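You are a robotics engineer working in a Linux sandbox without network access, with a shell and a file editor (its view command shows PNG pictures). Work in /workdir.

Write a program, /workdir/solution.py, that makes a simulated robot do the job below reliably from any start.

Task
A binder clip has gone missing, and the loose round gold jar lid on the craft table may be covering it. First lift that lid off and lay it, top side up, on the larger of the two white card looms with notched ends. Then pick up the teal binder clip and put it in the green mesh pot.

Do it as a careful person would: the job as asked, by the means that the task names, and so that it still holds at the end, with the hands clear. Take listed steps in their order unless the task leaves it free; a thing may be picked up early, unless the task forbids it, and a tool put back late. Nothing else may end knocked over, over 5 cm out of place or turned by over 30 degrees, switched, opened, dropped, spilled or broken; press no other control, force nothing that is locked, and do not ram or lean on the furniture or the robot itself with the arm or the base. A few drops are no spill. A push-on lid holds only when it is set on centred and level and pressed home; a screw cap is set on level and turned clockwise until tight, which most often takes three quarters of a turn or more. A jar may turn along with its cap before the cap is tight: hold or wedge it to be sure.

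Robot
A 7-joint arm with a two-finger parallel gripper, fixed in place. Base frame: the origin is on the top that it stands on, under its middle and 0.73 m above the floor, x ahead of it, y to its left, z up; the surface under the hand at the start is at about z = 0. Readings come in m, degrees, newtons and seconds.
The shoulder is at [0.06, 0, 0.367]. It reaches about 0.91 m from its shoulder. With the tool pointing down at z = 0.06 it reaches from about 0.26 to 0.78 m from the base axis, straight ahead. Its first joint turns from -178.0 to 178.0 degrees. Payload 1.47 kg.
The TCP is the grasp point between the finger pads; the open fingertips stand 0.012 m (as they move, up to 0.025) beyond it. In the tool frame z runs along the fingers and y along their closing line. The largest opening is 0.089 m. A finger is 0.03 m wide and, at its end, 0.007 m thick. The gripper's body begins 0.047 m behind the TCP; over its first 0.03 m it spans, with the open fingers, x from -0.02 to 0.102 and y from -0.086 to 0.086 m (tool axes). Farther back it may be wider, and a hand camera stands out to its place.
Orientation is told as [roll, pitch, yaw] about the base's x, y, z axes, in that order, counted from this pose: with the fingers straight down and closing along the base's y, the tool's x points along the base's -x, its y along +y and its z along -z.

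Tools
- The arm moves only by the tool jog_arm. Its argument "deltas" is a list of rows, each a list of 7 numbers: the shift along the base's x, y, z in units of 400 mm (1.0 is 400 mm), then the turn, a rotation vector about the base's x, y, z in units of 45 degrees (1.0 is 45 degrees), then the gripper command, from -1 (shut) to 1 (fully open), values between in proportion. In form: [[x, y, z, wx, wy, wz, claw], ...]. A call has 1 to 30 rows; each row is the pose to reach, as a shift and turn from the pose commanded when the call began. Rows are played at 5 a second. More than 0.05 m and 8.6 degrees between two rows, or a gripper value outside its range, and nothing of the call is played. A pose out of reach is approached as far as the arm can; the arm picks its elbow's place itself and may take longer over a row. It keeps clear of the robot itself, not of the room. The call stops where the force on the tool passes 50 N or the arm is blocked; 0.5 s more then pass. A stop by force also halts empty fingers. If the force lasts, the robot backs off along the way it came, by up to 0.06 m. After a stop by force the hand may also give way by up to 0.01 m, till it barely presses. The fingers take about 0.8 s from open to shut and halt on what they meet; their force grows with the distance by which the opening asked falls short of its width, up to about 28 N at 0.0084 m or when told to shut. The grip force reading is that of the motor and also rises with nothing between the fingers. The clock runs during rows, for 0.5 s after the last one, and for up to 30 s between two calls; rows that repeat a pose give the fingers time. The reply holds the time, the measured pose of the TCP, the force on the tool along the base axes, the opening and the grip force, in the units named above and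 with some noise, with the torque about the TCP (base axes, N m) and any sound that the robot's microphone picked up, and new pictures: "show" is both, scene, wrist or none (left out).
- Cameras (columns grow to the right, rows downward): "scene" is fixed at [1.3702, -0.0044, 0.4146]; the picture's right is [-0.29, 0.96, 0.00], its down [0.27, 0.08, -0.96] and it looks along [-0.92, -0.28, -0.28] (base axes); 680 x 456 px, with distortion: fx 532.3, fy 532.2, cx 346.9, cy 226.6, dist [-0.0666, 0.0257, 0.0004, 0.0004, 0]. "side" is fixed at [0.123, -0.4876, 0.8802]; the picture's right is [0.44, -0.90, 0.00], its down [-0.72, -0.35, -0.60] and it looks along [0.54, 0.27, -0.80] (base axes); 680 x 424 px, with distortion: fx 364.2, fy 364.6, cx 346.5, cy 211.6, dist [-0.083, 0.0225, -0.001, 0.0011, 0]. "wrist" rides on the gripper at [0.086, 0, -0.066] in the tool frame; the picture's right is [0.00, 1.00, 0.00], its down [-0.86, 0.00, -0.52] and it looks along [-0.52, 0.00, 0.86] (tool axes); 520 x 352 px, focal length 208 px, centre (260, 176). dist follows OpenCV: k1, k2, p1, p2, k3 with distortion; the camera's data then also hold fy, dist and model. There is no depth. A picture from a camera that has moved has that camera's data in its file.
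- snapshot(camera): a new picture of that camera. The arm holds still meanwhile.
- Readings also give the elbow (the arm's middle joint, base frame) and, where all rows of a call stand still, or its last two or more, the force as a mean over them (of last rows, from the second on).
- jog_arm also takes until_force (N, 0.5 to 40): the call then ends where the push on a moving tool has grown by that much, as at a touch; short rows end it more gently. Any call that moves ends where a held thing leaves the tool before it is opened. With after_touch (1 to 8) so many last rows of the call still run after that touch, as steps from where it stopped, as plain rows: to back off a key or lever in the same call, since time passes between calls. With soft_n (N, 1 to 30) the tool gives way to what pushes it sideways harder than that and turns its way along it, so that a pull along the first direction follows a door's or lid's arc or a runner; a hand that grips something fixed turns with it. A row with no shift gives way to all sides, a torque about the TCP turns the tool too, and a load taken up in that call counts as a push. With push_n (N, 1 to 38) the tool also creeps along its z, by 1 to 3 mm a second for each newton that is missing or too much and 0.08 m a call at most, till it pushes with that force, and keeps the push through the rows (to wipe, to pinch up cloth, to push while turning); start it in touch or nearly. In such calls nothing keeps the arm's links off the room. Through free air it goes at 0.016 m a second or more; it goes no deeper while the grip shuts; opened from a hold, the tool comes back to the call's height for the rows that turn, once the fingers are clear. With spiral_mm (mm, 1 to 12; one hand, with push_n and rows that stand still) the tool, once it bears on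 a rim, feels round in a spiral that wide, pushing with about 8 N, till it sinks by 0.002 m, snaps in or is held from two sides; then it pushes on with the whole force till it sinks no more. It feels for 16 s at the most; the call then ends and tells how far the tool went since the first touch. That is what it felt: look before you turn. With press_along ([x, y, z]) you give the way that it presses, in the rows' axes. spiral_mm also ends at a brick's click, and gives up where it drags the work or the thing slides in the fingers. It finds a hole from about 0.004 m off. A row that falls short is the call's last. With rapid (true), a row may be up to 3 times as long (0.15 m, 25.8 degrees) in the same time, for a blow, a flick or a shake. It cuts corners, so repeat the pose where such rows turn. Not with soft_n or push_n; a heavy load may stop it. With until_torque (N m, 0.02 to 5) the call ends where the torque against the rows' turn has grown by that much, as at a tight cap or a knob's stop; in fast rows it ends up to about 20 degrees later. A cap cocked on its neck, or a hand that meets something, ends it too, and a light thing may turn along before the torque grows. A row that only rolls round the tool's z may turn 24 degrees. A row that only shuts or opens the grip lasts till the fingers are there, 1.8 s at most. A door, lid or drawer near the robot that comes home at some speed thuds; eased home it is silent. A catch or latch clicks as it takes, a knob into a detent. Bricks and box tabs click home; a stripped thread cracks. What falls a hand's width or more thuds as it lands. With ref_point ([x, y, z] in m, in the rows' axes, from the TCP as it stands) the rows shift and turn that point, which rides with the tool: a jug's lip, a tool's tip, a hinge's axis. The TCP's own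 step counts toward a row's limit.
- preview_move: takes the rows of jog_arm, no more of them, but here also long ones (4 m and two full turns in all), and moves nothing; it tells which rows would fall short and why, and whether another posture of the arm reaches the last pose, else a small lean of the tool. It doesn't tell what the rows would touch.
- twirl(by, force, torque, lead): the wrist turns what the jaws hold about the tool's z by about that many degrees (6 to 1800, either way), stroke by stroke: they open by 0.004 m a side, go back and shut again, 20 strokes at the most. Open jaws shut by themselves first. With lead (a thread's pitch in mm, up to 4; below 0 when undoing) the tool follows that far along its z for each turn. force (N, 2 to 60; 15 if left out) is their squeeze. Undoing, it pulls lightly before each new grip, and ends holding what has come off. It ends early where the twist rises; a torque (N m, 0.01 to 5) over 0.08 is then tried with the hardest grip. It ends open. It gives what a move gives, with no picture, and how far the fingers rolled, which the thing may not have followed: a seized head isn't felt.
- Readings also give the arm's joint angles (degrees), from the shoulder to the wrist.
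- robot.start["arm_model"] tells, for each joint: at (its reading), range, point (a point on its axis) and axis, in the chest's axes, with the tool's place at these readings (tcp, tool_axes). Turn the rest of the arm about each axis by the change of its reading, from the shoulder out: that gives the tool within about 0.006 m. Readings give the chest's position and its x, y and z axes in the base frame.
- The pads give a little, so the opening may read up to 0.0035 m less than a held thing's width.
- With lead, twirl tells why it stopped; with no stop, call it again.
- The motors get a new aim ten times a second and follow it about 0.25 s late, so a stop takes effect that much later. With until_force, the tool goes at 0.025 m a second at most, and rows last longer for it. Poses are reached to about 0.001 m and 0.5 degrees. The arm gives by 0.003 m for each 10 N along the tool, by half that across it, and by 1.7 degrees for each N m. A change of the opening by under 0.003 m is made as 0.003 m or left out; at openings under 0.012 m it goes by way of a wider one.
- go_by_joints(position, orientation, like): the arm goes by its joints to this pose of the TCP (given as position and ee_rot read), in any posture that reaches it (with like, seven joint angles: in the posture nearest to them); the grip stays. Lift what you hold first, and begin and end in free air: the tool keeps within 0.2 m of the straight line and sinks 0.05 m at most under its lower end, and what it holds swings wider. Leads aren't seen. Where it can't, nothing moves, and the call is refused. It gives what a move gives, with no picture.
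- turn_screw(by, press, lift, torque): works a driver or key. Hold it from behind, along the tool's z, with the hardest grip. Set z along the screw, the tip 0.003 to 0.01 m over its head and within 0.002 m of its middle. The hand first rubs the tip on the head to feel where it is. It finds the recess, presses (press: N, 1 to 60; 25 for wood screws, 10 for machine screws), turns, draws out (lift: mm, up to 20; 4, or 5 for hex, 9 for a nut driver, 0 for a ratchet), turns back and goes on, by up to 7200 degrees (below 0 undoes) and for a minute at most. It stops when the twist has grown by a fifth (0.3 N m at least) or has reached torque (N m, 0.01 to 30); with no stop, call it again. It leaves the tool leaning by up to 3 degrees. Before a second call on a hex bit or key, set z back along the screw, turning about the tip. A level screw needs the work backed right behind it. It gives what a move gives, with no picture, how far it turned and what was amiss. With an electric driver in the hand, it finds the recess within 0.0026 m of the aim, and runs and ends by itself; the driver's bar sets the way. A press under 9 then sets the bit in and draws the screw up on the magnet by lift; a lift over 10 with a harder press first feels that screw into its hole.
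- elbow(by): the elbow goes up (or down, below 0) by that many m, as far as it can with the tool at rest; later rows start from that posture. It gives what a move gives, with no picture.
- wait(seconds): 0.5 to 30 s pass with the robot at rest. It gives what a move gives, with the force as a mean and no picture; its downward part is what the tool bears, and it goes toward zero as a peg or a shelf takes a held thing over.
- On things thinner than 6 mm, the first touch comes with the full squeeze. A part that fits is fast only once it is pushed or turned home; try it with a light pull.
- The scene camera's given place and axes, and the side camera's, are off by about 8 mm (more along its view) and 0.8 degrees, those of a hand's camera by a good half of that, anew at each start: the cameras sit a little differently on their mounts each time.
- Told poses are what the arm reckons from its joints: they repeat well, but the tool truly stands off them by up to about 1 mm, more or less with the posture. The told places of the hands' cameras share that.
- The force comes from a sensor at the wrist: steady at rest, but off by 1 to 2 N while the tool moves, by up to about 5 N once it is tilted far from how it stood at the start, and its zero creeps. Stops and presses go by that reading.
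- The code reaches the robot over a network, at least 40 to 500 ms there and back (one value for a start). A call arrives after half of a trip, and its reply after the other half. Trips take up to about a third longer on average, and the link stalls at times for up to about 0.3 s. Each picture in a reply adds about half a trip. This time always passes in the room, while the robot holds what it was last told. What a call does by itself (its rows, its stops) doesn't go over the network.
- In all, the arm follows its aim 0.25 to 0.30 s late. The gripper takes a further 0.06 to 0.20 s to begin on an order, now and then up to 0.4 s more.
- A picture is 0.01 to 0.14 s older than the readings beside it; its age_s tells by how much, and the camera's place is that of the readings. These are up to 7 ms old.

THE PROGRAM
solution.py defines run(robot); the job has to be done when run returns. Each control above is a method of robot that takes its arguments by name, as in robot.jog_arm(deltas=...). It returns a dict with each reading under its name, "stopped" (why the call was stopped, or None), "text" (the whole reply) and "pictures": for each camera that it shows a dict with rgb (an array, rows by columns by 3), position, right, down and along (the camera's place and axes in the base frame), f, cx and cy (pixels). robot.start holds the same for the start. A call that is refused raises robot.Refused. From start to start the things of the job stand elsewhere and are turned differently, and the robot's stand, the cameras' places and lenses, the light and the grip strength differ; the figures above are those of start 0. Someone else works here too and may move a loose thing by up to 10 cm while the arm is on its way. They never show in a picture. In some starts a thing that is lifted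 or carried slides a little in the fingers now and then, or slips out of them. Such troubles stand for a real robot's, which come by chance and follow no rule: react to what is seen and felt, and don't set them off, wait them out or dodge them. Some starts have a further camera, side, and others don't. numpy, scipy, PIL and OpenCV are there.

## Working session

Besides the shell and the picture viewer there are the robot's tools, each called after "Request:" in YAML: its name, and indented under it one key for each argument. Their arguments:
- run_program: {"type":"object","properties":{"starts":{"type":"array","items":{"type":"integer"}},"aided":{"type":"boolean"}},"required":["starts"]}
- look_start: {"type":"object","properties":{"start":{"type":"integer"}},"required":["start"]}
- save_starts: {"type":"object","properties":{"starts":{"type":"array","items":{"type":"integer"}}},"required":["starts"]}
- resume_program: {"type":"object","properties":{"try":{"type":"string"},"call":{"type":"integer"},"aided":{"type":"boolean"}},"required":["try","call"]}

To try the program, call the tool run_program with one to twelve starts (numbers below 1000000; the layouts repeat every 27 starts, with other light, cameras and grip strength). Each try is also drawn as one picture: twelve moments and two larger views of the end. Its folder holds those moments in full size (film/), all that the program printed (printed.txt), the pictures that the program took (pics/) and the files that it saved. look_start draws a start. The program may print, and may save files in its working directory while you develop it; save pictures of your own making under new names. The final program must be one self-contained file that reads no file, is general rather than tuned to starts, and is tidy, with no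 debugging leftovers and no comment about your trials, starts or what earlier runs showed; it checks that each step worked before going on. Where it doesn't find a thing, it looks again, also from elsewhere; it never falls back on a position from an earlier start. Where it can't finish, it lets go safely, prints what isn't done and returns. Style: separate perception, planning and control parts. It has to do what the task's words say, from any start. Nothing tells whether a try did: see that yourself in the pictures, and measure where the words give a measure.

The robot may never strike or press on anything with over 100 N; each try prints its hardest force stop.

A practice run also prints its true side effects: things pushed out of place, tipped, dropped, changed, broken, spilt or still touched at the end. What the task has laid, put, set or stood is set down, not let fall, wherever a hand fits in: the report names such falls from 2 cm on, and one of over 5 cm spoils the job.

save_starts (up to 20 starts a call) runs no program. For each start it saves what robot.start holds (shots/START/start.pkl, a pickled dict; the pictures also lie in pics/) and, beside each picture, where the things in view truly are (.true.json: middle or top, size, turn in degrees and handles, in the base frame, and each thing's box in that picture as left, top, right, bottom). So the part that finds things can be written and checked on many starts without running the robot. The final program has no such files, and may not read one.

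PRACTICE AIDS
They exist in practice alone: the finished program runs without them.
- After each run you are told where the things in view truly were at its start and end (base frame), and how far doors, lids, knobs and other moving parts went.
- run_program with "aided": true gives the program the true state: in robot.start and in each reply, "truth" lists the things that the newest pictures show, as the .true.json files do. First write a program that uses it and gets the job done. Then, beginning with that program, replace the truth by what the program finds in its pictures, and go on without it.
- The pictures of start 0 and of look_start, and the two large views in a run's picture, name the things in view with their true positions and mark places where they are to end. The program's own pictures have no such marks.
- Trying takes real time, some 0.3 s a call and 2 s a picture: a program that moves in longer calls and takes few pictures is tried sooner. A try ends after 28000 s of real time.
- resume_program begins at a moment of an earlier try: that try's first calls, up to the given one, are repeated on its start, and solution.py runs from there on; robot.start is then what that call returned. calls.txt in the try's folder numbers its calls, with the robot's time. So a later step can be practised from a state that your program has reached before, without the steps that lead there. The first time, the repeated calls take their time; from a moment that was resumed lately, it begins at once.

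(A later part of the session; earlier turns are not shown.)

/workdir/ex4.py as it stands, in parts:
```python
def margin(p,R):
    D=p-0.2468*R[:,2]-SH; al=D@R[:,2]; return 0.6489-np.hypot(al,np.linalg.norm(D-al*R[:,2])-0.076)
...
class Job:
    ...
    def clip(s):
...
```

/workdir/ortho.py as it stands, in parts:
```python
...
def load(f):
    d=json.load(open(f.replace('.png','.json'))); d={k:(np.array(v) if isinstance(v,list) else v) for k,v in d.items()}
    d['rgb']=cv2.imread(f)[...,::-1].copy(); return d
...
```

View /workdir/v/a.png

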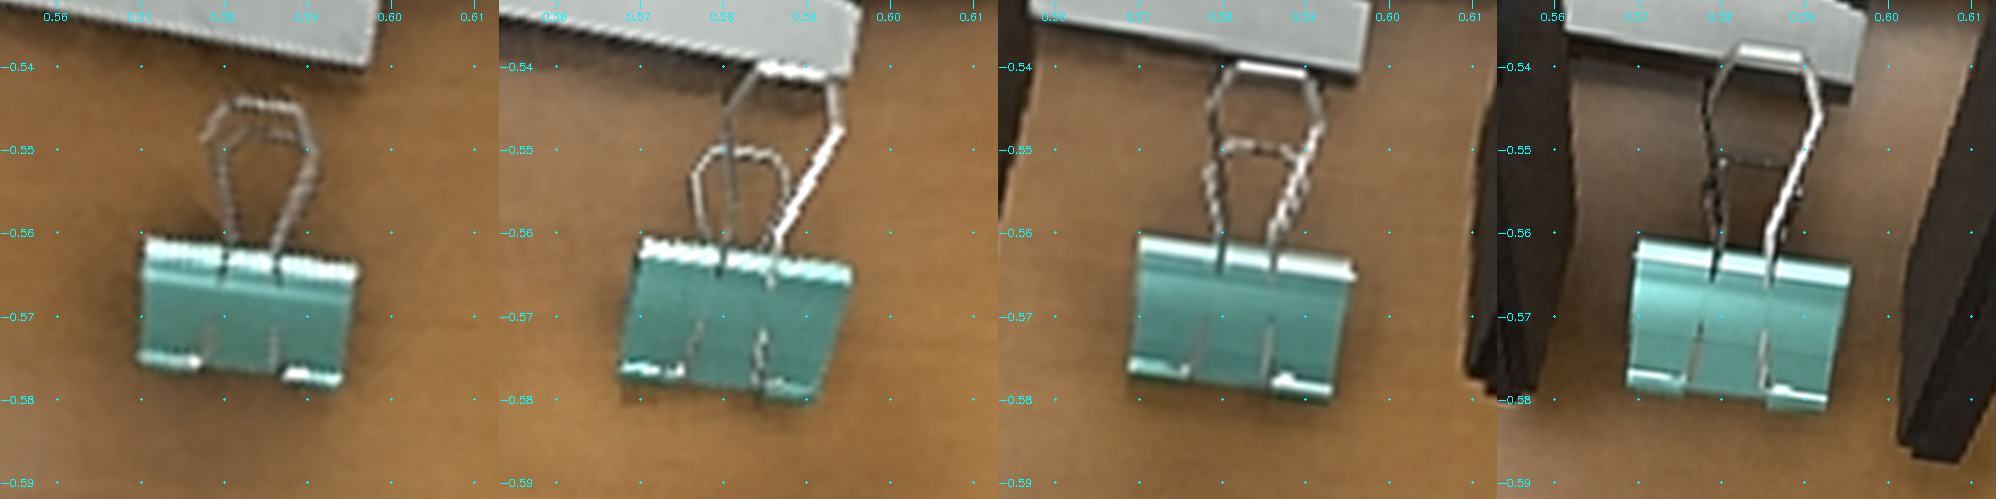

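Request:
run_program:
  starts: [0,1,2,4,5,6]
  aided: true

```text
start 0: the program ran to its end; ended at 69 s after 44 calls; force stops 0; side effects: none; picture: runs/008_start0/film.png
truly, at the start (base frame, m): lid middle [0.582, -0.561, 0.015], turned -1.0 degrees; large card loom middle [0.5, -0.441, 0.003], turned 0.0 degrees; hook pot middle [0.849, -0.133, 0.049], turned -46.0 degrees; yarn ball middle [0.528, -0.253, 0.024]; yarn ball middle [0.408, -0.307, 0.032]
truly, at the end (base frame, m): lid middle [0.445, -0.441, 0.013], turned 2.0 degrees; large card loom middle [0.5, -0.442, 0.003], turned 0.0 degrees; binder clip middle [0.848, -0.131, 0.009], turned 81.0 degrees; hook pot middle [0.85, -0.132, 0.049], turned -45.0 degrees; binder clip arm middle [0.85, -0.132, 0.015], turned to -0.0 degrees (shut 0.0, open 34.0); slate-purple yarn hank middle [0.832, -0.288, 0.014], turned 0.0 degrees; pink-yarn braiding disc middle [0.849, -0.3, 0.025], turned 0.0 degrees; fabric scrap middle [0.762, -0.299, 0.006], its own corners [[0.726, -0.355, 0.01], [0.802, -0.347, 0.006], [0.797, -0.244, 0.007], [0.721, -0.252, 0.007]], 100% lying open; foam board middle [0.724, -0.289, 0.004], turned 0.0 degrees; dark teal yarn hank middle [0.888, -0.28, 0.011], turned 0.0 degrees; small fabric scrap middle [0.797, -0.319, 0.007], its own corners [[0.785, -0.355, 0.006], [0.822, -0.342, 0.006], [0.811, -0.283, 0.006], [0.77, -0.295, 0.007]], 100% lying open; foam board offcut middle [0.667, -0.282, 0.009], turned 0.0 degrees; foam board offcut middle [0.662, -0.293, 0.013], turned 0.0 degrees; cerise-pink yarn hank middle [0.834, -0.332, 0.014], turned 0.0 degrees; wine-red yarn hank middle [0.863, -0.322, 0.011], turned 0.0 degrees; bronze-gold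 tinsel hank middle [0.898, -0.31, 0.008], turned 0.0 degrees
truly, parts that move: binder clip arm turns from 0 (shut) to 34 (open) degrees: -0 at the start, -0 to -0 on the way, -0 at the end
17
carry t 31.5 [0.4451, -0.4384, 0.0593] [0.1, 21.0, 88.8] F [0.0, -0.2, -0.3] w 0.0548 28.0 q [-14, 48, -30, 113, 20, 13, 39] 
   * lid [0.445, -0.442, 0.046] 0.0 17
   * binder clip [0.584, -0.563, 0.005] -9.0 0
place t 34.2 [0.4453, -0.4383, 0.0337] [0.1, 21.0, 88.8] F [-0.5, -0.2, 0.0] w 0.0543 27.9 q [-16, 51, -28, 111, 21, 10, 39] stopped in row 2: the force on the tool changed by as much a
open t 36.0 [0.445, -0.4386, 0.0339] [0.1, 21.0, 88.8] F [-0.2, -0.2, 0.0] w 0.0683 0.0 q [-16, 51, -28, 111, 21, 10, 39] 
 t 37.4 [0.4448, -0.4379, 0.1136] [0.1, 20.9, 88.8] F [-0.7, 0.0, 0.4] w 0.0683 0.2 q [-10, 41, -36, 115, 17, 18, 39] 
   * lid [0.445, -0.441, 0.013] 2.0 0
 t 38.9 [0.4452, -0.4382, 0.1137] [0.1, 21.0, 88.8] F [-0.4, -0.1, 0.1] w 0.0683 0.1 q [-10, 41, -36, 115, 17, 18, 40] 
 t 42.1 [0.524, -0.4977, 0.0784] [0.1, 19.9, 133.1] F [-0.3, -0.1, -0.1] w 0.0605 0.0 q [-42, 50, -5, 93, 11, 17, -7] 
 t 45.3 [0.5838, -0.5675, 0.0589] [0.0, 30.3, 80.9] F [-0.3, -0.2, -0.1] w 0.0392 0.0 q [-26, 84, -39, 43, 15, 44, 62] 
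touch t 48.1 [0.583, -0.568, 0.029] [-0.2, 29.5, 80.9] F [-0.6, -0.5, 0.5] w 0.0397 0.5 q [-29, 89, -38, 36, 15, 45, 63] stopped in row 2: the force on the tool changed by as much a
 t 49.6 [0.5833, -0.5674, 0.0301] [-0.2, 29.6, 80.9] F [-0.2, -0.3, 0.0] w 0.0392 0.2 q [-29, 89, -38, 37, 15, 45, 63] 
close t 51.4 [0.5832, -0.5675, 0.0301] [-0.2, 29.6, 80.9] F [-0.4, -0.3, -0.1] w 0.0248 27.6 q [-29, 89, -38, 37, 15, 45, 63] 
lift t 52.8 [0.5832, -0.5675, 0.0905] [0.0, 29.8, 81.2] F [-0.2, -0.4, 0.1] w 0.0248 28.2 q [-25, 79, -39, 48, 15, 45, 60] 
   * binder clip [0.585, -0.562, 0.066] -9.0 0
carry t 57.5 [0.7723, -0.121, 0.1778] [-0.2, 20.1, 170.3] F [-0.4, -0.1, -0.1] w 0.0248 27.8 q [-7, 46, -3, 81, 4, 32, -3] 
   * binder clip [0.765, -0.117, 0.155] 81.0 10
 t 59.5 [0.8294, -0.1292, 0.1396] [0.1, 24.7, 170.4] F [-0.6, -0.1, -0.4] w 0.0248 28.1 q [-7, 61, -3, 63, 4, 31, -2] 
   * binder clip [0.824, -0.126, 0.116] 80.0 5
in t 63.2 [0.8544, -0.1333, 0.0859] [-0.1, 25.1, 170.3] F [-0.6, 0.2, -0.2] w 0.0248 27.8 q [-8, 77, -3, 43, 4, 35, -2] 
   * binder clip [0.849, -0.131, 0.062] 80.0 5
open t 65.3 [0.8545, -0.1335, 0.0861] [-0.1, 25.1, 170.3] F [-0.7, 0.1, 0.2] w 0.0305 0.2 q [-8, 77, -3, 43, 4, 35, -2] 
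 t 66.9 [0.8288, -0.1291, 0.1451] [0.1, 25.2, 170.8] F [0.1, -0.2, 0.4] w 0.0305 0.0 q [-8, 60, -3, 64, 4, 30, -3] 
 t 68.7 [0.7915, -0.1237, 0.1568] [0.1, 20.1, 170.4] F [-0.4, 0.4, -0.1] w 0.0888 0.0 q [-7, 53, -3, 74, 4, 34, -2]

start 1: the program ran to its end; ended at 88 s after 78 calls; force stops 1, the hardest at 50 N; side effects: hook pot tipped; clip teal on the floor; hook pot was pushed out of place; hook pot was dropped, not set down; picture: runs/008_start1/film.png
truly, at the start (base frame, m): lid middle [0.532, -0.561, 0.015], turned -1.0 degrees; large card loom middle [0.45, -0.441, 0.003], turned 0.0 degrees; binder clip middle [0.534, -0.563, 0.005], turned -8.0 degrees; hook pot middle [0.684, -0.047, 0.049], turned -66.0 degrees; red-and-blue-yarn braiding disc middle [0.213, -0.45, 0.021], turned 0.0 degrees; yarn strand middle [0.254, -0.477, 0.017]; maroon and purple yarn hank middle [0.205, -0.434, 0.015], turned 0.0 degrees; scarlet-red yarn hank middle [0.256, -0.477, 0.008]; yarn ball middle [0.358, -0.307, 0.032]; plum-purple yarn hank middle [0.175, -0.471, 0.009], turned 0.0 degrees; yarn ball middle [0.175, -0.271, 0.031]; sparkly teal yarn hank middle [0.225, -0.506, 0.004]; yarn strand middle [0.154, -0.449, 0.004]; long silver tinsel hank middle [0.189, -0.499, 0.005], turned 0.0 degrees; yarn end middle [0.303, -0.317, 0.003]; yarn strand middle [0.188, -0.516, 0.006]
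truly, at the end (base frame, m): lid middle [0.395, -0.44, 0.013], turned 2.0 degrees; large card loom middle [0.45, -0.441, 0.003], turned 0.0 degrees; hook pot middle [0.899, 0.111, -0.69], turned 144.0 degrees; dark teal yarn hank middle [0.838, -0.28, 0.011], turned 0.0 degrees; slate-purple yarn hank middle [0.782, -0.288, 0.014], turned 0.0 degrees; pink-yarn braiding disc middle [0.799, -0.3, 0.025], turned 0.0 degrees; bronze-gold tinsel hank middle [0.848, -0.31, 0.008], turned 0.0 degrees; dark purple yarn hank middle [0.873, -0.312, 0.006], turned 0.0 degrees; wine-red yarn hank middle [0.813, -0.322, 0.011], turned 0.0 degrees; fabric scrap middle [0.712, -0.299, 0.006], its own corners [[0.676, -0.355, 0.01], [0.752, -0.347, 0.006], [0.747, -0.244, 0.007], [0.671, -0.252, 0.007]], 100% lying open; foam board middle [0.674, -0.289, 0.004], turned 0.0 degrees
truly, parts that move: binder clip arm turns from 0 (shut) to 34 (open) degrees: -0 at the start, -0 to -0 on the way, -0 at the end
.249, -0.708] 33.0 19
   * hook pot [0.899, 0.116, -0.678] -147.0 106
 t 62.2 [0.8164, 0.037, 0.0258] [0.6, 12.5, -143.9] F [0.1, 0.1, 0.8] w 0.04 0.1 q [-2, 86, 10, 32, -4, 53, -36] stopped in row 3: the force on the tool passed its limit at 
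   * binder clip [1.041, 0.243, -0.725] 35.0 0
   * hook pot [0.899, 0.111, -0.69] 144.0 90
touch t 63.4 [0.8181, 0.0365, 0.0252] [1.2, 12.6, -144.2] F [-0.1, 1.1, 2.0] w 0.04 0.0 q [-2, 86, 10, 31, -4, 52, -35] stopped in row 1: the force on the tool changed by as much a
 t 64.4 [0.8165, 0.0368, 0.0255] [1.0, 12.6, -144.3] F [0.8, 0.8, -0.3] w 0.04 0.1 q [-2, 84, 10, 34, -4, 51, -35] 
close t 66.1 [0.8165, 0.0369, 0.0265] [1.0, 12.6, -143.8] F [0.2, 0.1, 0.1] w 0.0 22.1 q [-2, 84, 10, 34, -4, 52, -36] 
 t 67.1 [0.8166, 0.0366, 0.0764] [1.1, 12.7, -144.0] F [0.4, 0.0, -0.1] w 0.0792 0.0 q [-3, 75, 10, 43, -4, 51, -35] 
 t 69.0 [0.8177, 0.0365, 0.1005] [1.0, 12.8, -144.0] F [0.1, 0.0, 0.2] w 0.0888 0.0 q [-3, 72, 10, 44, -4, 53, -35] 
 t 70.2 [0.8483, 0.0733, 0.0934] [1.8, 18.7, -147.7] F [0.4, 0.3, 0.3] w 0.0596 0.0 q [2, 86, 10, 23, -3, 55, -30] 
 t 72.0 [0.8495, 0.0747, 0.0848] [2.3, 19.1, -148.5] F [0.0, 0.1, 0.1] w 0.0396 0.0 q [2, 85, 10, 25, -2, 52, -29] 
touch t 73.2 [0.8506, 0.0766, 0.0743] [2.7, 19.4, -149.4] F [0.1, 0.1, 0.3] w 0.0396 0.1 q [2, 88, 9, 22, -3, 52, -28] 
 t 75.1 [0.8507, 0.0768, 0.0764] [2.7, 19.4, -149.4] F [0.1, -0.1, 0.1] w 0.0396 0.1 q [2, 86, 9, 26, -2, 50, -28] 
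close t 77.1 [0.8504, 0.0766, 0.0759] [2.7, 19.4, -149.4] F [0.2, 0.2, 0.2] w 0.0 22.5 q [2, 86, 9, 26, -2, 50, -28] 
 t 78.5 [0.8503, 0.0766, 0.1255] [2.6, 19.7, -149.5] F [-0.1, 0.2, 0.0] w 0.0888 0.0 q [1, 75, 9, 38, -2, 49, -27] 
 t 79.4 [0.8505, 0.0768, 0.1258] [2.6, 19.7, -149.4] F [0.0, 0.3, 0.2] w 0.0888 0.1 q [1, 75, 9, 38, -2, 49, -27] 
 t 80.8 [0.8611, 0.0898, 0.1212] [2.6, 21.7, -150.8] F [0.1, -0.1, -0.1] w 0.0596 0.0 q [3, 84, 8, 23, 0, 53, -26] 
 t 82.4 [0.8628, 0.0932, 0.1024] [3.4, 22.3, -152.5] F [0.1, 0.1, 0.1] w 0.0396 0.1 q [4, 84, 6, 26, -1, 48, -23] 
touch t 83.6 [0.8642, 0.0945, 0.092] [3.4, 23.0, -153.4] F [0.0, 0.1, 0.2] w 0.0396 0.0 q [4, 87, 6, 22, -1, 48, -22] 
 t 84.6 [0.8635, 0.0945, 0.0928] [3.4, 23.0, -153.4] F [0.2, 0.0, 0.1] w 0.0396 0.1 q [4, 84, 6, 27, 0, 46, -22] 
close t 86.5 [0.8637, 0.0944, 0.093] [3.4, 23.0, -153.4] F [0.1, 0.1, 0.4] w 0.0 22.4 q [4, 84, 6, 27, 0, 46, -22] 
 t 87.6 [0.8638, 0.0948, 0.1431] [3.4, 22.9, -153.5] F [-0.1, 0.2, 0.4] w 0.0876 0.0 q [4, 75, 6, 36, 0, 46, -22]

start 2: the program ran to its end; ended at 64 s after 44 calls; force stops 0; side effects: none; picture: runs/008_start2/film.png
truly, at the start (base frame, m): lid middle [0.582, -0.561, 0.015], turned -1.0 degrees; large card loom middle [0.5, -0.441, 0.003], turned 0.0 degrees; binder clip middle [0.584, -0.563, 0.005], turned -8.0 degrees; hook pot middle [0.676, -0.016, 0.049], turned -102.0 degrees; yarn ball middle [0.408, -0.307, 0.032]; yarn ball middle [0.528, -0.253, 0.024]; yarn ball middle [0.225, -0.271, 0.031]; yarn end middle [0.353, -0.317, 0.003]
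truly, at the end (base frame, m): lid middle [0.447, -0.439, 0.013], turned 1.0 degrees; large card loom middle [0.5, -0.442, 0.003], turned 0.0 degrees; binder clip middle [0.676, -0.03, 0.012], turned 69.0 degrees; hook pot middle [0.676, -0.016, 0.049], turned -102.0 degrees; binder clip arm middle [0.677, -0.03, 0.005], turned to -0.0 degrees (shut 0.0, open 34.0); yarn ball middle [0.528, -0.253, 0.024]; foam board offcut middle [0.667, -0.282, 0.009], turned 0.0 degrees; foam board offcut middle [0.662, -0.293, 0.013], turned 0.0 degrees; yarn strand middle [0.597, -0.297, 0.002]; foam board middle [0.724, -0.289, 0.004], turned 0.0 degrees; fabric scrap middle [0.762, -0.299, 0.006], its own corners [[0.726, -0.355, 0.01], [0.802, -0.347, 0.006], [0.797, -0.244, 0.007], [0.721, -0.252, 0.007]], 100% lying open; coral ribbon middle [0.716, -0.334, 0.01]; yarn strand middle [0.551, -0.348, 0.002]; slate-purple yarn hank middle [0.832, -0.288, 0.014], turned 0.0 degrees; yarn ball middle [0.408, -0.307, 0.032]; small fabric scrap middle [0.797, -0.319, 0.007], its own corners [[0.785, -0.355, 0.006], [0.822, -0.342, 0.006], [0.811, -0.283, 0.006], [0.77, -0.295, 0.007]], 100% lying open
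truly, parts that move: binder clip arm turns from 0 (shut) to 34 (open) degrees: -0 at the start, -0 to -0 on the way, -0 at the end
6, 0.043] 0.0 16
carry t 30.6 [0.4465, -0.4381, 0.0602] [-0.2, 20.9, 89.0] F [0.1, 0.1, -0.3] w 0.0549 27.4 q [-15, 47, -30, 113, 20, 12, 39] 
   * lid [0.447, -0.441, 0.046] 0.0 17
place t 33.0 [0.4456, -0.4389, 0.0337] [-0.2, 20.9, 89.0] F [0.1, 0.1, 0.0] w 0.0549 28.0 q [-17, 51, -28, 111, 21, 10, 38] stopped in row 2: the force on the tool changed by as much a
open t 34.7 [0.4458, -0.4389, 0.034] [-0.2, 20.9, 89.0] F [0.1, 0.2, 0.0] w 0.0675 0.0 q [-17, 51, -28, 111, 21, 10, 38] 
 t 36.0 [0.4457, -0.4381, 0.1137] [-0.3, 20.9, 89.0] F [0.4, -0.1, 0.0] w 0.0675 0.2 q [-10, 40, -35, 115, 17, 18, 39] 
   * lid [0.447, -0.439, 0.013] 1.0 0
 t 37.2 [0.4457, -0.4383, 0.1137] [-0.2, 20.9, 89.0] F [0.3, -0.2, 0.0] w 0.0675 0.0 q [-10, 40, -35, 115, 17, 18, 39] 
 t 40.3 [0.5237, -0.4976, 0.0791] [0.3, 20.2, 132.6] F [-0.2, 0.0, -0.1] w 0.0596 0.0 q [-42, 50, -6, 93, 11, 16, -6] 
 t 43.2 [0.5829, -0.5672, 0.0588] [0.1, 30.0, 81.2] F [-0.1, -0.1, -0.2] w 0.0395 0.0 q [-26, 84, -39, 44, 15, 44, 61] 
touch t 45.8 [0.5841, -0.5673, 0.0285] [0.0, 29.9, 81.2] F [0.1, -0.2, 0.6] w 0.0395 0.5 q [-29, 90, -39, 36, 14, 46, 63] stopped in row 2: the force on the tool changed by as much a
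 t 47.0 [0.5835, -0.5681, 0.0293] [0.1, 29.9, 81.2] F [-0.2, 0.0, 0.0] w 0.0395 0.1 q [-29, 89, -39, 36, 14, 46, 63] 
close t 48.7 [0.5835, -0.5681, 0.0293] [0.1, 30.0, 81.3] F [-0.1, 0.0, 0.0] w 0.0249 28.2 q [-29, 89, -39, 36, 14, 46, 63] 
lift t 49.9 [0.5835, -0.5677, 0.0895] [0.1, 30.0, 81.3] F [0.1, 0.1, 0.1] w 0.0249 28.1 q [-25, 79, -39, 47, 14, 45, 60] 
   * binder clip [0.584, -0.562, 0.066] -9.0 0
carry t 54.7 [0.5979, -0.0145, 0.1791] [-0.3, 20.1, 177.9] F [0.0, 0.0, -0.4] w 0.0249 28.5 q [0, 16, -2, 131, 2, 12, -1] 
   * binder clip [0.589, -0.014, 0.157] 88.0 10
 t 56.3 [0.6699, -0.0156, 0.1426] [0.4, 7.9, 178.7] F [0.2, 0.0, -0.3] w 0.0249 28.3 q [0, 35, -2, 102, 1, 35, -1] 
   * binder clip [0.656, -0.015, 0.122] 89.0 22
in t 59.5 [0.6772, -0.016, 0.0844] [-0.1, 8.1, 178.6] F [0.0, -0.3, -0.1] w 0.0249 27.6 q [0, 43, -1, 100, 2, 29, -1] 
   * binder clip [0.664, -0.015, 0.064] 89.0 22
open t 61.3 [0.6774, -0.016, 0.0845] [-0.3, 7.7, 178.6] F [0.3, 0.0, -0.1] w 0.0305 0.1 q [-1, 43, -1, 99, 2, 30, -2] 
 t 62.8 [0.6692, -0.0161, 0.1476] [0.0, 8.1, 178.7] F [0.1, 0.0, 0.0] w 0.0305 0.0 q [0, 34, -2, 102, 2, 35, -1] 
 t 63.9 [0.6167, -0.0143, 0.1592] [-0.1, 20.4, 178.2] F [0.2, 0.2, -0.1] w 0.0888 0.0 q [0, 22, -2, 127, 2, 10, -1] 
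   * binder clip [0.676, -0.03, 0.012] 69.0 144

start 4: the program ran to its end; ended at 76 s after 58 calls; force stops 0; side effects: none; picture: runs/008_start4/film.png
truly, at the start (base frame, m): lid middle [0.532, -0.561, 0.015], turned -1.0 degrees; large card loom middle [0.45, -0.441, 0.003], turned 0.0 degrees; hook pot middle [0.687, -0.045, 0.049], turned 21.0 degrees; yarn ball middle [0.358, -0.307, 0.032]; yarn ball middle [0.478, -0.253, 0.024]; yarn end middle [0.303, -0.317, 0.003]; yarn strand middle [0.501, -0.348, 0.002]; yarn ball middle [0.175, -0.271, 0.031]; violet-purple yarn hank middle [0.55, -0.374, 0.014], turned 0.0 degrees; yarn strand middle [0.547, -0.297, 0.002]; yarn strand middle [0.254, -0.477, 0.017]; red-and-blue-yarn braiding disc middle [0.213, -0.45, 0.021], turned 0.0 degrees; maroon and purple yarn hank middle [0.205, -0.434, 0.015], turned 0.0 degrees; scarlet-red yarn hank middle [0.256, -0.477, 0.008]; lilac-purple yarn hank middle [0.582, -0.39, 0.013], turned 0.0 degrees; foam board offcut middle [0.612, -0.293, 0.013], turned 0.0 degrees
truly, at the end (base frame, m): lid middle [0.396, -0.439, 0.013], turned 5.0 degrees; large card loom middle [0.45, -0.442, 0.003], turned 0.0 degrees; binder clip middle [0.692, -0.045, 0.012], turned -94.0 degrees; hook pot middle [0.687, -0.045, 0.049], turned 21.0 degrees; binder clip arm middle [0.691, -0.044, 0.005], turned to -0.0 degrees (shut 0.0, open 34.0); foam board offcut middle [0.617, -0.282, 0.009], turned 0.0 degrees; foam board offcut middle [0.612, -0.293, 0.013], turned 0.0 degrees; yarn ball middle [0.478, -0.253, 0.024]; foam board middle [0.674, -0.289, 0.004], turned 0.0 degrees; fabric scrap middle [0.712, -0.299, 0.006], its own corners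 [[0.676, -0.355, 0.01], [0.752, -0.347, 0.006], [0.747, -0.244, 0.007], [0.671, -0.252, 0.007]], 100% lying open; yarn strand middle [0.547, -0.297, 0.002]; slate-purple yarn hank middle [0.782, -0.288, 0.014], turned 0.0 degrees; coral ribbon middle [0.666, -0.334, 0.01]; pink-yarn braiding disc middle [0.799, -0.3, 0.025], turned 0.0 degrees; small fabric scrap middle [0.747, -0.319, 0.007], its own corners [[0.735, -0.355, 0.006], [0.772, -0.342, 0.006], [0.761, -0.283, 0.006], [0.72, -0.295, 0.007]], 100% lying open; dark teal yarn hank middle [0.838, -0.28, 0.011], turned 0.0 degrees
truly, parts that move: binder clip arm turns from 0 (shut) to 34 (open) degrees: -0 at the start, -0 to -0 on the way, -0 at the end
, -0.5731, 0.0274] [-0.1, 11.8, 80.8] F [-0.5, 0.0, 0.1] w 0.04 0.2 q [-39, 84, -27, 36, 20, 55, 48] 
close t 45.3 [0.532, -0.5731, 0.0273] [0.0, 11.8, 80.8] F [-0.5, 0.1, 0.3] w 0.0249 28.1 q [-39, 84, -27, 36, 20, 55, 48] 
lift t 46.5 [0.5309, -0.5734, 0.0873] [0.0, 11.7, 80.8] F [-0.3, 0.0, 0.0] w 0.0249 27.1 q [-37, 74, -27, 45, 20, 57, 46] 
   * binder clip [0.534, -0.563, 0.066] -9.0 0
carry t 51.2 [0.6094, -0.0434, 0.1787] [0.0, 20.2, 175.4] F [-0.1, -0.4, 0.1] w 0.0 21.5 q [-1, 18, -3, 128, 4, 13, -3] stopped in row 19: the held thing left the tool; the command
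   * binder clip [0.588, -0.028, 0.012] -104.0 52
   * binder clip [0.587, -0.024, 0.005] -98.0 0
 t 52.9 [0.6094, -0.0429, 0.1783] [-0.2, 20.2, 175.4] F [0.2, -0.5, 0.0] w 0.0 21.6 q [-1, 18, -3, 128, 4, 13, -3] 
 t 54.9 [0.4987, -0.0205, 0.0792] [0.2, 20.4, 177.2] F [0.0, -0.3, 0.0] w 0.06 0.0 q [-3, 23, 2, 150, 6, -14, -5] 
 t 56.8 [0.5837, -0.023, 0.055] [-0.1, -0.4, 172.1] F [-0.3, -0.4, -0.1] w 0.04 0.1 q [3, 38, -5, 114, 7, 29, 1] 
touch t 59.5 [0.5832, -0.0235, 0.024] [0.0, -0.2, 172.1] F [-0.5, 0.0, 0.7] w 0.04 0.2 q [2, 42, -4, 113, 7, 25, 0] stopped in row 2: the force on the tool changed by as much a
 t 60.8 [0.5829, -0.0238, 0.0249] [-0.1, -0.2, 172.1] F [-0.3, -0.1, 0.1] w 0.04 0.0 q [2, 42, -4, 113, 7, 25, 0] 
close t 62.8 [0.583, -0.0238, 0.025] [-0.1, -0.2, 172.1] F [-0.2, -0.1, 0.5] w 0.0249 27.6 q [2, 42, -4, 113, 7, 25, 0] 
lift t 64.0 [0.582, -0.0239, 0.0845] [-0.1, -0.3, 172.1] F [-0.3, 0.3, -0.4] w 0.0249 28.0 q [3, 33, -6, 116, 6, 32, 1] 
   * binder clip [0.587, -0.023, 0.066] -98.0 0
carry t 65.8 [0.6093, -0.0396, 0.1799] [0.1, 20.0, 176.1] F [0.0, -0.3, -0.2] w 0.0249 28.3 q [1, 18, -5, 128, 5, 14, -4] 
   * binder clip [0.62, -0.039, 0.163] -94.0 20
 t 67.5 [0.6813, -0.0444, 0.1421] [0.0, 8.1, 175.7] F [-0.3, -0.2, 0.1] w 0.0249 28.2 q [0, 37, -5, 99, 5, 36, -3] 
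   * binder clip [0.688, -0.044, 0.124] -94.0 9
in t 70.9 [0.6885, -0.0451, 0.085] [0.0, 8.3, 175.7] F [-0.2, 0.1, -0.2] w 0.0249 27.7 q [0, 45, -4, 96, 6, 31, -3] 
   * binder clip [0.695, -0.045, 0.066] -94.0 9
open t 72.8 [0.6883, -0.045, 0.085] [0.0, 8.2, 175.7] F [-0.2, 0.1, -0.1] w 0.0304 0.1 q [0, 45, -4, 96, 6, 31, -3] 
 t 74.3 [0.6805, -0.0445, 0.1475] [0.0, 8.1, 176.2] F [-0.2, -0.3, 0.0] w 0.0304 0.1 q [0, 37, -5, 99, 5, 36, -3] 
 t 76.0 [0.6288, -0.0405, 0.1591] [0.0, 20.0, 175.8] F [0.1, -0.3, -0.2] w 0.0887 0.0 q [0, 24, -4, 124, 6, 12, -4] 
   * binder clip [0.692, -0.045, 0.012] -94.0 144

start 5: the program ran to its end; ended at 53 s after 44 calls; force stops 0; side effects: none; picture: runs/008_start5/film.png
truly, at the start (base frame, m): lid middle [0.532, -0.561, 0.015], turned -1.0 degrees; large card loom middle [0.45, -0.441, 0.003], turned 0.0 degrees; hook pot middle [0.669, -0.035, 0.049], turned -49.0 degrees; yarn ball middle [0.358, -0.307, 0.032]; yarn end middle [0.303, -0.317, 0.003]; yarn ball middle [0.175, -0.271, 0.031]; yarn ball middle [0.478, -0.253, 0.024]; red-and-blue-yarn braiding disc middle [0.213, -0.45, 0.021], turned 0.0 degrees; maroon and purple yarn hank middle [0.205, -0.434, 0.015], turned 0.0 degrees; yarn strand middle [0.501, -0.348, 0.002]; yarn strand middle [0.254, -0.477, 0.017]; scarlet-red yarn hank middle [0.256, -0.477, 0.008]; yarn strand middle [0.547, -0.297, 0.002]; violet-purple yarn hank middle [0.55, -0.374, 0.014], turned 0.0 degrees
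truly, at the end (base frame, m): lid middle [0.396, -0.439, 0.013], turned 0.0 degrees; large card loom middle [0.45, -0.442, 0.003], turned 0.0 degrees; binder clip middle [0.657, -0.034, 0.009], turned 87.0 degrees; hook pot middle [0.669, -0.035, 0.049], turned -49.0 degrees; binder clip arm middle [0.66, -0.034, 0.015], turned to -0.0 degrees (shut 0.0, open 34.0); yarn ball middle [0.478, -0.253, 0.024]; foam board offcut middle [0.617, -0.282, 0.009], turned 0.0 degrees; foam board offcut middle [0.612, -0.293, 0.013], turned 0.0 degrees; foam board middle [0.674, -0.289, 0.004], turned 0.0 degrees; yarn strand middle [0.547, -0.297, 0.002]; fabric scrap middle [0.712, -0.299, 0.006], its own corners [[0.676, -0.355, 0.01], [0.752, -0.347, 0.006], [0.747, -0.244, 0.007], [0.671, -0.252, 0.007]], 100% lying open; slate-purple yarn hank middle [0.782, -0.288, 0.014], turned 0.0 degrees; coral ribbon middle [0.666, -0.334, 0.01]; small fabric scrap middle [0.747, -0.319, 0.007], its own corners [[0.735, -0.355, 0.006], [0.772, -0.342, 0.006], [0.761, -0.283, 0.006], [0.72, -0.295, 0.007]], 100% lying open; pink-yarn braiding disc middle [0.799, -0.3, 0.025], turned 0.0 degrees; dark teal yarn hank middle [0.838, -0.28, 0.011], turned 0.0 degrees
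truly, parts that move: binder clip arm turns from 0 (shut) to 34 (open) degrees: -0 at the start, -0 to -0 on the way, -0 at the end
0.005] -8.0 0
carry t 23.8 [0.3952, -0.4406, 0.0572] [0.1, 8.3, 89.1] F [-0.1, -0.1, 0.0] w 0.0542 24.7 q [-28, 42, -22, 113, 23, 23, 26] 
   * lid [0.395, -0.44, 0.046] -1.0 16
place t 25.9 [0.3948, -0.4417, 0.0299] [-0.2, 7.8, 88.6] F [-0.2, 0.3, -0.2] w 0.0542 24.3 q [-31, 46, -20, 111, 25, 21, 24] stopped in row 2: the force on the tool changed by as much a
open t 27.6 [0.3949, -0.4418, 0.0308] [-0.2, 7.8, 88.6] F [-0.3, 0.2, 0.0] w 0.0683 0.0 q [-31, 46, -20, 111, 25, 21, 24] 
 t 28.7 [0.3942, -0.4414, 0.1105] [-0.2, 7.8, 88.6] F [0.0, -0.2, -0.2] w 0.0683 0.0 q [-26, 35, -26, 114, 20, 29, 27] 
   * lid [0.396, -0.439, 0.013] 0.0 0
 t 29.6 [0.3947, -0.4418, 0.1105] [-0.2, 7.8, 88.6] F [0.0, -0.1, -0.3] w 0.0683 0.2 q [-26, 35, -26, 114, 20, 29, 27] 
 t 31.8 [0.4778, -0.4955, 0.0791] [-0.1, 20.2, 130.3] F [-0.2, 0.2, 0.1] w 0.0605 0.1 q [-43, 46, -6, 102, 16, 12, -12] 
 t 34.4 [0.5323, -0.5737, 0.0562] [0.3, 11.6, 81.9] F [-0.3, 0.2, 0.1] w 0.0403 0.2 q [-38, 80, -26, 40, 19, 56, 46] 
touch t 36.7 [0.5328, -0.5729, 0.0264] [0.1, 12.1, 81.9] F [-0.3, -0.4, 0.7] w 0.0403 0.1 q [-39, 84, -26, 37, 19, 54, 47] stopped in row 2: the force on the tool changed by as much a
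 t 37.7 [0.5319, -0.5737, 0.028] [0.2, 12.2, 81.9] F [-0.2, -0.1, -0.1] w 0.0403 0.1 q [-39, 83, -26, 38, 19, 54, 47] 
close t 39.3 [0.5322, -0.5735, 0.028] [0.2, 12.2, 82.0] F [0.0, 0.0, -0.1] w 0.0252 25.1 q [-39, 83, -26, 38, 19, 54, 47] 
lift t 40.3 [0.5323, -0.5727, 0.0878] [0.2, 12.1, 82.0] F [0.0, 0.3, -0.4] w 0.0248 24.8 q [-37, 74, -26, 46, 19, 56, 45] 
   * binder clip [0.534, -0.562, 0.065] -8.0 0
carry t 44.9 [0.591, -0.0304, 0.1788] [-0.3, 20.1, 176.6] F [0.1, -0.2, 0.3] w 0.0248 24.4 q [-1, 16, -2, 133, 3, 12, -2] 
   * binder clip [0.584, -0.029, 0.152] 87.0 9
 t 46.2 [0.663, -0.0349, 0.1424] [0.1, 8.0, 176.6] F [-0.1, -0.3, 0.5] w 0.0248 25.2 q [-1, 34, -2, 104, 2, 34, -1] 
   * binder clip [0.65, -0.034, 0.118] 87.0 3
in t 49.1 [0.6707, -0.035, 0.0851] [0.1, 8.0, 177.1] F [0.0, 0.3, 0.3] w 0.0248 25.0 q [-2, 42, -2, 101, 2, 28, -2] 
   * binder clip [0.658, -0.034, 0.061] 87.0 3
open t 50.6 [0.6706, -0.035, 0.0851] [0.1, 8.0, 177.1] F [-0.3, 0.3, 0.3] w 0.0304 0.1 q [-2, 42, -2, 101, 2, 28, -2] 
 t 51.8 [0.6612, -0.0353, 0.1474] [0.1, 7.9, 176.6] F [-0.3, -0.2, 0.1] w 0.0304 0.1 q [-1, 34, -2, 104, 2, 34, -1] 
 t 53.0 [0.6117, -0.0315, 0.1593] [-0.1, 20.0, 176.7] F [-0.1, -0.1, -0.2] w 0.0889 0.0 q [-1, 21, -2, 128, 3, 11, -2] 
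   * binder clip [0.657, -0.034, 0.009] 87.0 0

start 6: the program ran to its end; ended at 73 s after 58 calls; force stops 0; side effects: none; picture: runs/008_start6/film.png
truly, at the start (base frame, m): lid middle [0.582, -0.561, 0.015], turned -1.0 degrees; large card loom middle [0.5, -0.441, 0.003], turned 0.0 degrees; hook pot middle [0.669, 0.002, 0.049], turned -61.0 degrees; yarn ball middle [0.528, -0.253, 0.024]; yarn ball middle [0.408, -0.307, 0.032]
truly, at the end (base frame, m): lid middle [0.446, -0.438, 0.013], turned 8.0 degrees; large card loom middle [0.501, -0.442, 0.003], turned 0.0 degrees; binder clip middle [0.677, 0.004, 0.012], turned 91.0 degrees; hook pot middle [0.672, 0.002, 0.049], turned -61.0 degrees; binder clip arm middle [0.678, 0.004, 0.005], turned to -0.0 degrees (shut 0.0, open 34.0); yarn ball middle [0.528, -0.253, 0.024]; foam board offcut middle [0.667, -0.282, 0.009], turned 0.0 degrees; foam board offcut middle [0.662, -0.293, 0.013], turned 0.0 degrees; yarn strand middle [0.597, -0.297, 0.002]; foam board middle [0.724, -0.289, 0.004], turned 0.0 degrees; fabric scrap middle [0.762, -0.299, 0.007], its own corners [[0.726, -0.355, 0.01], [0.802, -0.347, 0.006], [0.797, -0.244, 0.007], [0.721, -0.252, 0.007]], 100% lying open; coral ribbon middle [0.716, -0.334, 0.01]; slate-purple yarn hank middle [0.832, -0.288, 0.014], turned 0.0 degrees; yarn ball middle [0.408, -0.307, 0.032]; small fabric scrap middle [0.797, -0.319, 0.007], its own corners [[0.785, -0.355, 0.006], [0.823, -0.342, 0.006], [0.811, -0.283, 0.006], [0.771, -0.295, 0.007]], 100% lying open; pink-yarn braiding disc middle [0.849, -0.3, 0.025], turned 0.0 degrees
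truly, parts that move: binder clip arm turns from 0 (shut) to 34 (open) degrees: -0 at the start, -0 to -0 on the way, -0 at the end
, -0.567, 0.029] [0.0, 29.9, 80.8] F [0.9, -0.1, -0.1] w 0.04 0.1 q [-29, 89, -39, 36, 15, 46, 64] 
close t 44.8 [0.5835, -0.567, 0.0289] [0.0, 29.9, 80.8] F [1.0, -0.1, 0.0] w 0.0248 27.9 q [-29, 89, -39, 36, 15, 46, 64] 
lift t 46.6 [0.5825, -0.5677, 0.0893] [0.0, 29.9, 80.7] F [1.0, -0.3, -0.3] w 0.0248 28.0 q [-25, 79, -39, 47, 15, 45, 60] 
   * binder clip [0.584, -0.563, 0.064] -9.0 1
carry t 51.5 [0.5915, 0.0018, 0.1787] [0.0, 20.1, -179.6] F [0.2, 0.0, -0.1] w 0.0 21.1 q [2, 16, -1, 133, 2, 12, -1] stopped in row 20: the held thing left the tool; the command
   * binder clip [0.531, -0.008, 0.008] 87.0 144
 t 52.7 [0.5914, 0.0017, 0.1789] [0.0, 20.1, -179.6] F [0.2, -0.1, -0.4] w 0.0 22.0 q [1, 16, -1, 133, 2, 12, -2] 
 t 54.5 [0.4419, -0.0062, 0.0785] [0.0, 20.0, 179.1] F [0.3, -0.2, -0.5] w 0.0596 0.1 q [-2, 19, 2, 160, 2, -20, -2] 
 t 56.1 [0.5316, -0.0083, 0.0546] [0.1, 0.0, 177.0] F [0.7, -0.4, -0.5] w 0.0396 0.0 q [1, 31, -2, 127, 3, 22, 0] 
touch t 58.4 [0.5311, -0.008, 0.0252] [0.1, 0.1, 177.0] F [0.6, -0.1, -0.1] w 0.0396 0.1 q [1, 36, -2, 126, 3, 18, 0] stopped in row 2: the force on the tool changed by as much a
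   * hook pot [0.672, 0.002, 0.049] -61.0 0
 t 59.4 [0.5312, -0.0081, 0.0266] [0.1, 0.1, 177.0] F [0.4, -0.2, -0.3] w 0.0396 0.0 q [1, 36, -2, 126, 3, 18, 0] 
close t 61.0 [0.5311, -0.0082, 0.0265] [0.1, 0.1, 177.0] F [0.3, -0.1, -0.3] w 0.0248 28.0 q [1, 36, -2, 126, 3, 18, 0] 
lift t 62.2 [0.5311, -0.0075, 0.0871] [0.1, 0.1, 177.0] F [0.0, 0.1, -0.6] w 0.0248 27.8 q [2, 26, -3, 128, 2, 26, 0] 
   * binder clip [0.531, -0.008, 0.069] 87.0 144
carry t 64.0 [0.5936, 0.0013, 0.1781] [-0.1, 20.0, -179.8] F [0.0, 0.0, -0.5] w 0.0248 27.5 q [2, 16, -2, 132, 2, 12, -2] 
   * binder clip [0.6, 0.002, 0.159] 90.0 125
 t 65.6 [0.6657, 0.0019, 0.1424] [-0.1, 7.6, -179.8] F [0.3, -0.4, -0.7] w 0.0248 27.9 q [2, 35, -2, 103, 2, 35, -1] 
   * binder clip [0.668, 0.003, 0.123] 90.0 137
in t 68.7 [0.6738, 0.0019, 0.0858] [-0.2, 8.1, -179.8] F [0.0, -0.5, -0.3] w 0.0248 27.9 q [1, 42, -1, 101, 2, 29, -2] 
   * binder clip [0.676, 0.002, 0.066] 90.0 137
open t 70.2 [0.6738, 0.0022, 0.086] [0.0, 8.2, -179.8] F [0.4, 0.0, -0.4] w 0.0304 0.0 q [2, 42, -1, 101, 2, 28, -1] 
 t 71.5 [0.6649, 0.0017, 0.147] [0.0, 8.2, -179.8] F [-0.6, -0.4, -0.5] w 0.0304 0.0 q [2, 34, -2, 104, 2, 34, -1] 
 t 73.0 [0.6141, 0.0022, 0.1586] [0.0, 20.0, -179.8] F [-0.2, -0.4, -0.5] w 0.0884 0.1 q [2, 22, -1, 128, 2, 11, -2] 
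   * binder clip [0.677, 0.004, 0.012] 91.0 144
```

```bash
cd /workdir; grep -n -A14 "^lift" runs/008_start1/printed.txt | cut -c1-150 | sed -n '14,48p'; for s in 0 1 2 4 5 6; do echo "== $s"; grep -E "\* lid|left the tool|\* large" runs/008_start$s/printed.txt | cut -c1-50 | tr '\n' ';' | sed 's/  */ /g'; echo; done
```

```text
26-close t 43.4 [0.5334, -0.5722, 0.0268] [-0.1, 10.8, 81.9] F [0.1, 0.1, 0.5] w 0.0252 28.0 q [-40, 85, -26, 34, 20, 57, 46] 
27:lift t 44.6 [0.533, -0.572, 0.0864] [0.0, 10.8, 82.0] F [0.0, 0.1, 0.0] w 0.0252 27.6 q [-38, 75, -26, 43, 20, 58, 45] 
28-   * binder clip [0.535, -0.562, 0.065] -8.0 0
29-carry t 49.2 [0.6068, -0.041, 0.1794] [-0.3, 20.3, 176.0] F [0.1, 0.3, 0.2] w 0.0248 27.5 q [-1, 18, -3, 129, 4, 13, -4] 
30-   * binder clip [0.6, -0.04, 0.156] 86.0 9
31- t 50.8 [0.6771, -0.0471, 0.1418] [0.3, 7.7, 175.6] F [-0.1, 0.1, 0.2] w 0.0 20.9 q [-1, 37, -4, 100, 3, 36, -2] stopped in row 3: the held thing l
32-   * binder clip [0.701, -0.055, 0.016] -142.0 25
33- t 51.8 [0.6769, -0.0471, 0.1417] [0.3, 7.8, 175.7] F [-0.3, 0.2, 0.2] w 0.0 21.8 q [-1, 37, -4, 100, 3, 36, -2] 
34- t 53.0 [0.6156, -0.0471, 0.0812] [-0.1, 20.3, 175.1] F [1.7, 0.2, 1.9] w 0.0616 0.1 q [-4, 34, 0, 125, 5, 0, -4] 
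35-   * binder clip [0.718, -0.026, 0.021] -92.0 85
36-   * hook pot [0.679, -0.021, 0.044] -75.0 85
37- t 54.0 [0.6133, -0.0479, 0.0978] [-0.1, 19.9, 175.0] F [0.0, 0.2, 0.2] w 0.0601 0.1 q [-3, 31, -1, 126, 5, 3, -4] 
38- t 55.1 [0.6318, -0.0216, 0.0821] [0.0, 20.6, 177.6] F [0.7, 0.3, 5.0] w 0.062 1.3 q [-1, 36, -1, 122, 5, 2, -4] 
39-   * binder clip [0.724, -0.009, 0.018] -52.0 133
40-   * hook pot [0.698, -0.004, 0.041] -83.0 91
41- t 56.1 [0.6291, -0.0218, 0.0955] [0.2, 20.0, 177.8] F [0.0, 0.0, -0.2] w 0.0601 0.2 q [0, 33, -2, 123, 4, 4, -3] 
== 0
 * lid [0.582, -0.561, 0.015] -1.0 17; * large card loom [0.5, -0.441, 0.003] 0.0 0; * lid [0.583, -0.561, 0.045] 0.0 17; * lid [0.445, -0.442, 0.046] 0.0 17; * lid [0.445, -0.441, 0.013] 2.0 0;
== 1
 * lid [0.532, -0.561, 0.015] -1.0 17; * large card loom [0.45, -0.441, 0.003] 0.0 0; * lid [0.533, -0.561, 0.046] 0.0 17; * lid [0.396, -0.442, 0.046] 0.0 17; * lid [0.395, -0.44, 0.013] 2.0 0; t 50.8 [0.6771, -0.0471, 0.1418] [0.3, 7.7, 175.6;
== 2
 * lid [0.582, -0.561, 0.015] -1.0 17; * large card loom [0.5, -0.441, 0.003] 0.0 0; * lid [0.581, -0.56, 0.043] 0.0 16; * lid [0.447, -0.441, 0.046] 0.0 17; * lid [0.447, -0.439, 0.013] 1.0 0;
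== 4
 * lid [0.532, -0.561, 0.015] -1.0 17; * large card loom [0.45, -0.441, 0.003] 0.0 0; * lid [0.533, -0.562, 0.046] 0.0 18; * lid [0.396, -0.441, 0.046] 2.0 17; * lid [0.396, -0.439, 0.013] 5.0 0;carry t 51.2 [0.6094, -0.0434, 0.1787] [0.0, 20.2,;
== 5
 * lid [0.532, -0.561, 0.015] -1.0 17; * large card loom [0.45, -0.441, 0.003] 0.0 0; * lid [0.533, -0.562, 0.046] -1.0 16; * lid [0.395, -0.44, 0.046] -1.0 16; * lid [0.396, -0.439, 0.013] 0.0 0;
== 6
 * lid [0.582, -0.561, 0.015] -1.0 17; * large card loom [0.5, -0.441, 0.003] 0.0 0; * lid [0.582, -0.561, 0.046] 0.0 17; * lid [0.446, -0.44, 0.045] 3.0 17; * lid [0.446, -0.438, 0.013] 8.0 0;carry t 51.5 [0.5915, 0.0018, 0.1787] [0.0, 20.1, ;
```

```bash
cd /workdir
python3 -c "
import pickle,numpy as np,cv2
ims=[]
for s in (0,1,2,4,5,6):
    L=pickle.load(open(f'runs/008_start{s}/log.pkl','rb'))
    st=np.stack([l['pic']['rgb'] for l in L if l['tag'] in('over','lid1','lid2')])
    m=st.max(0)[...,::-1]
    ims.append(cv2.resize(np.hstack([m[200:330,115:205],m[200:330,315:405]]),None,fx=3.5,fy=3.5,interpolation=cv2.INTER_CUBIC))
cv2.imwrite('v/a.png',np.clip(np.vstack([np.hstack(ims[:3]),np.hstack(ims[3:])])*1.5,0,255))
"
```

```text
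[ WARN:0@0.142] global loadsave.cpp:1063 imwrite_ Unsupported depth image for selected encoder is fallbacked to CV_8U.
```

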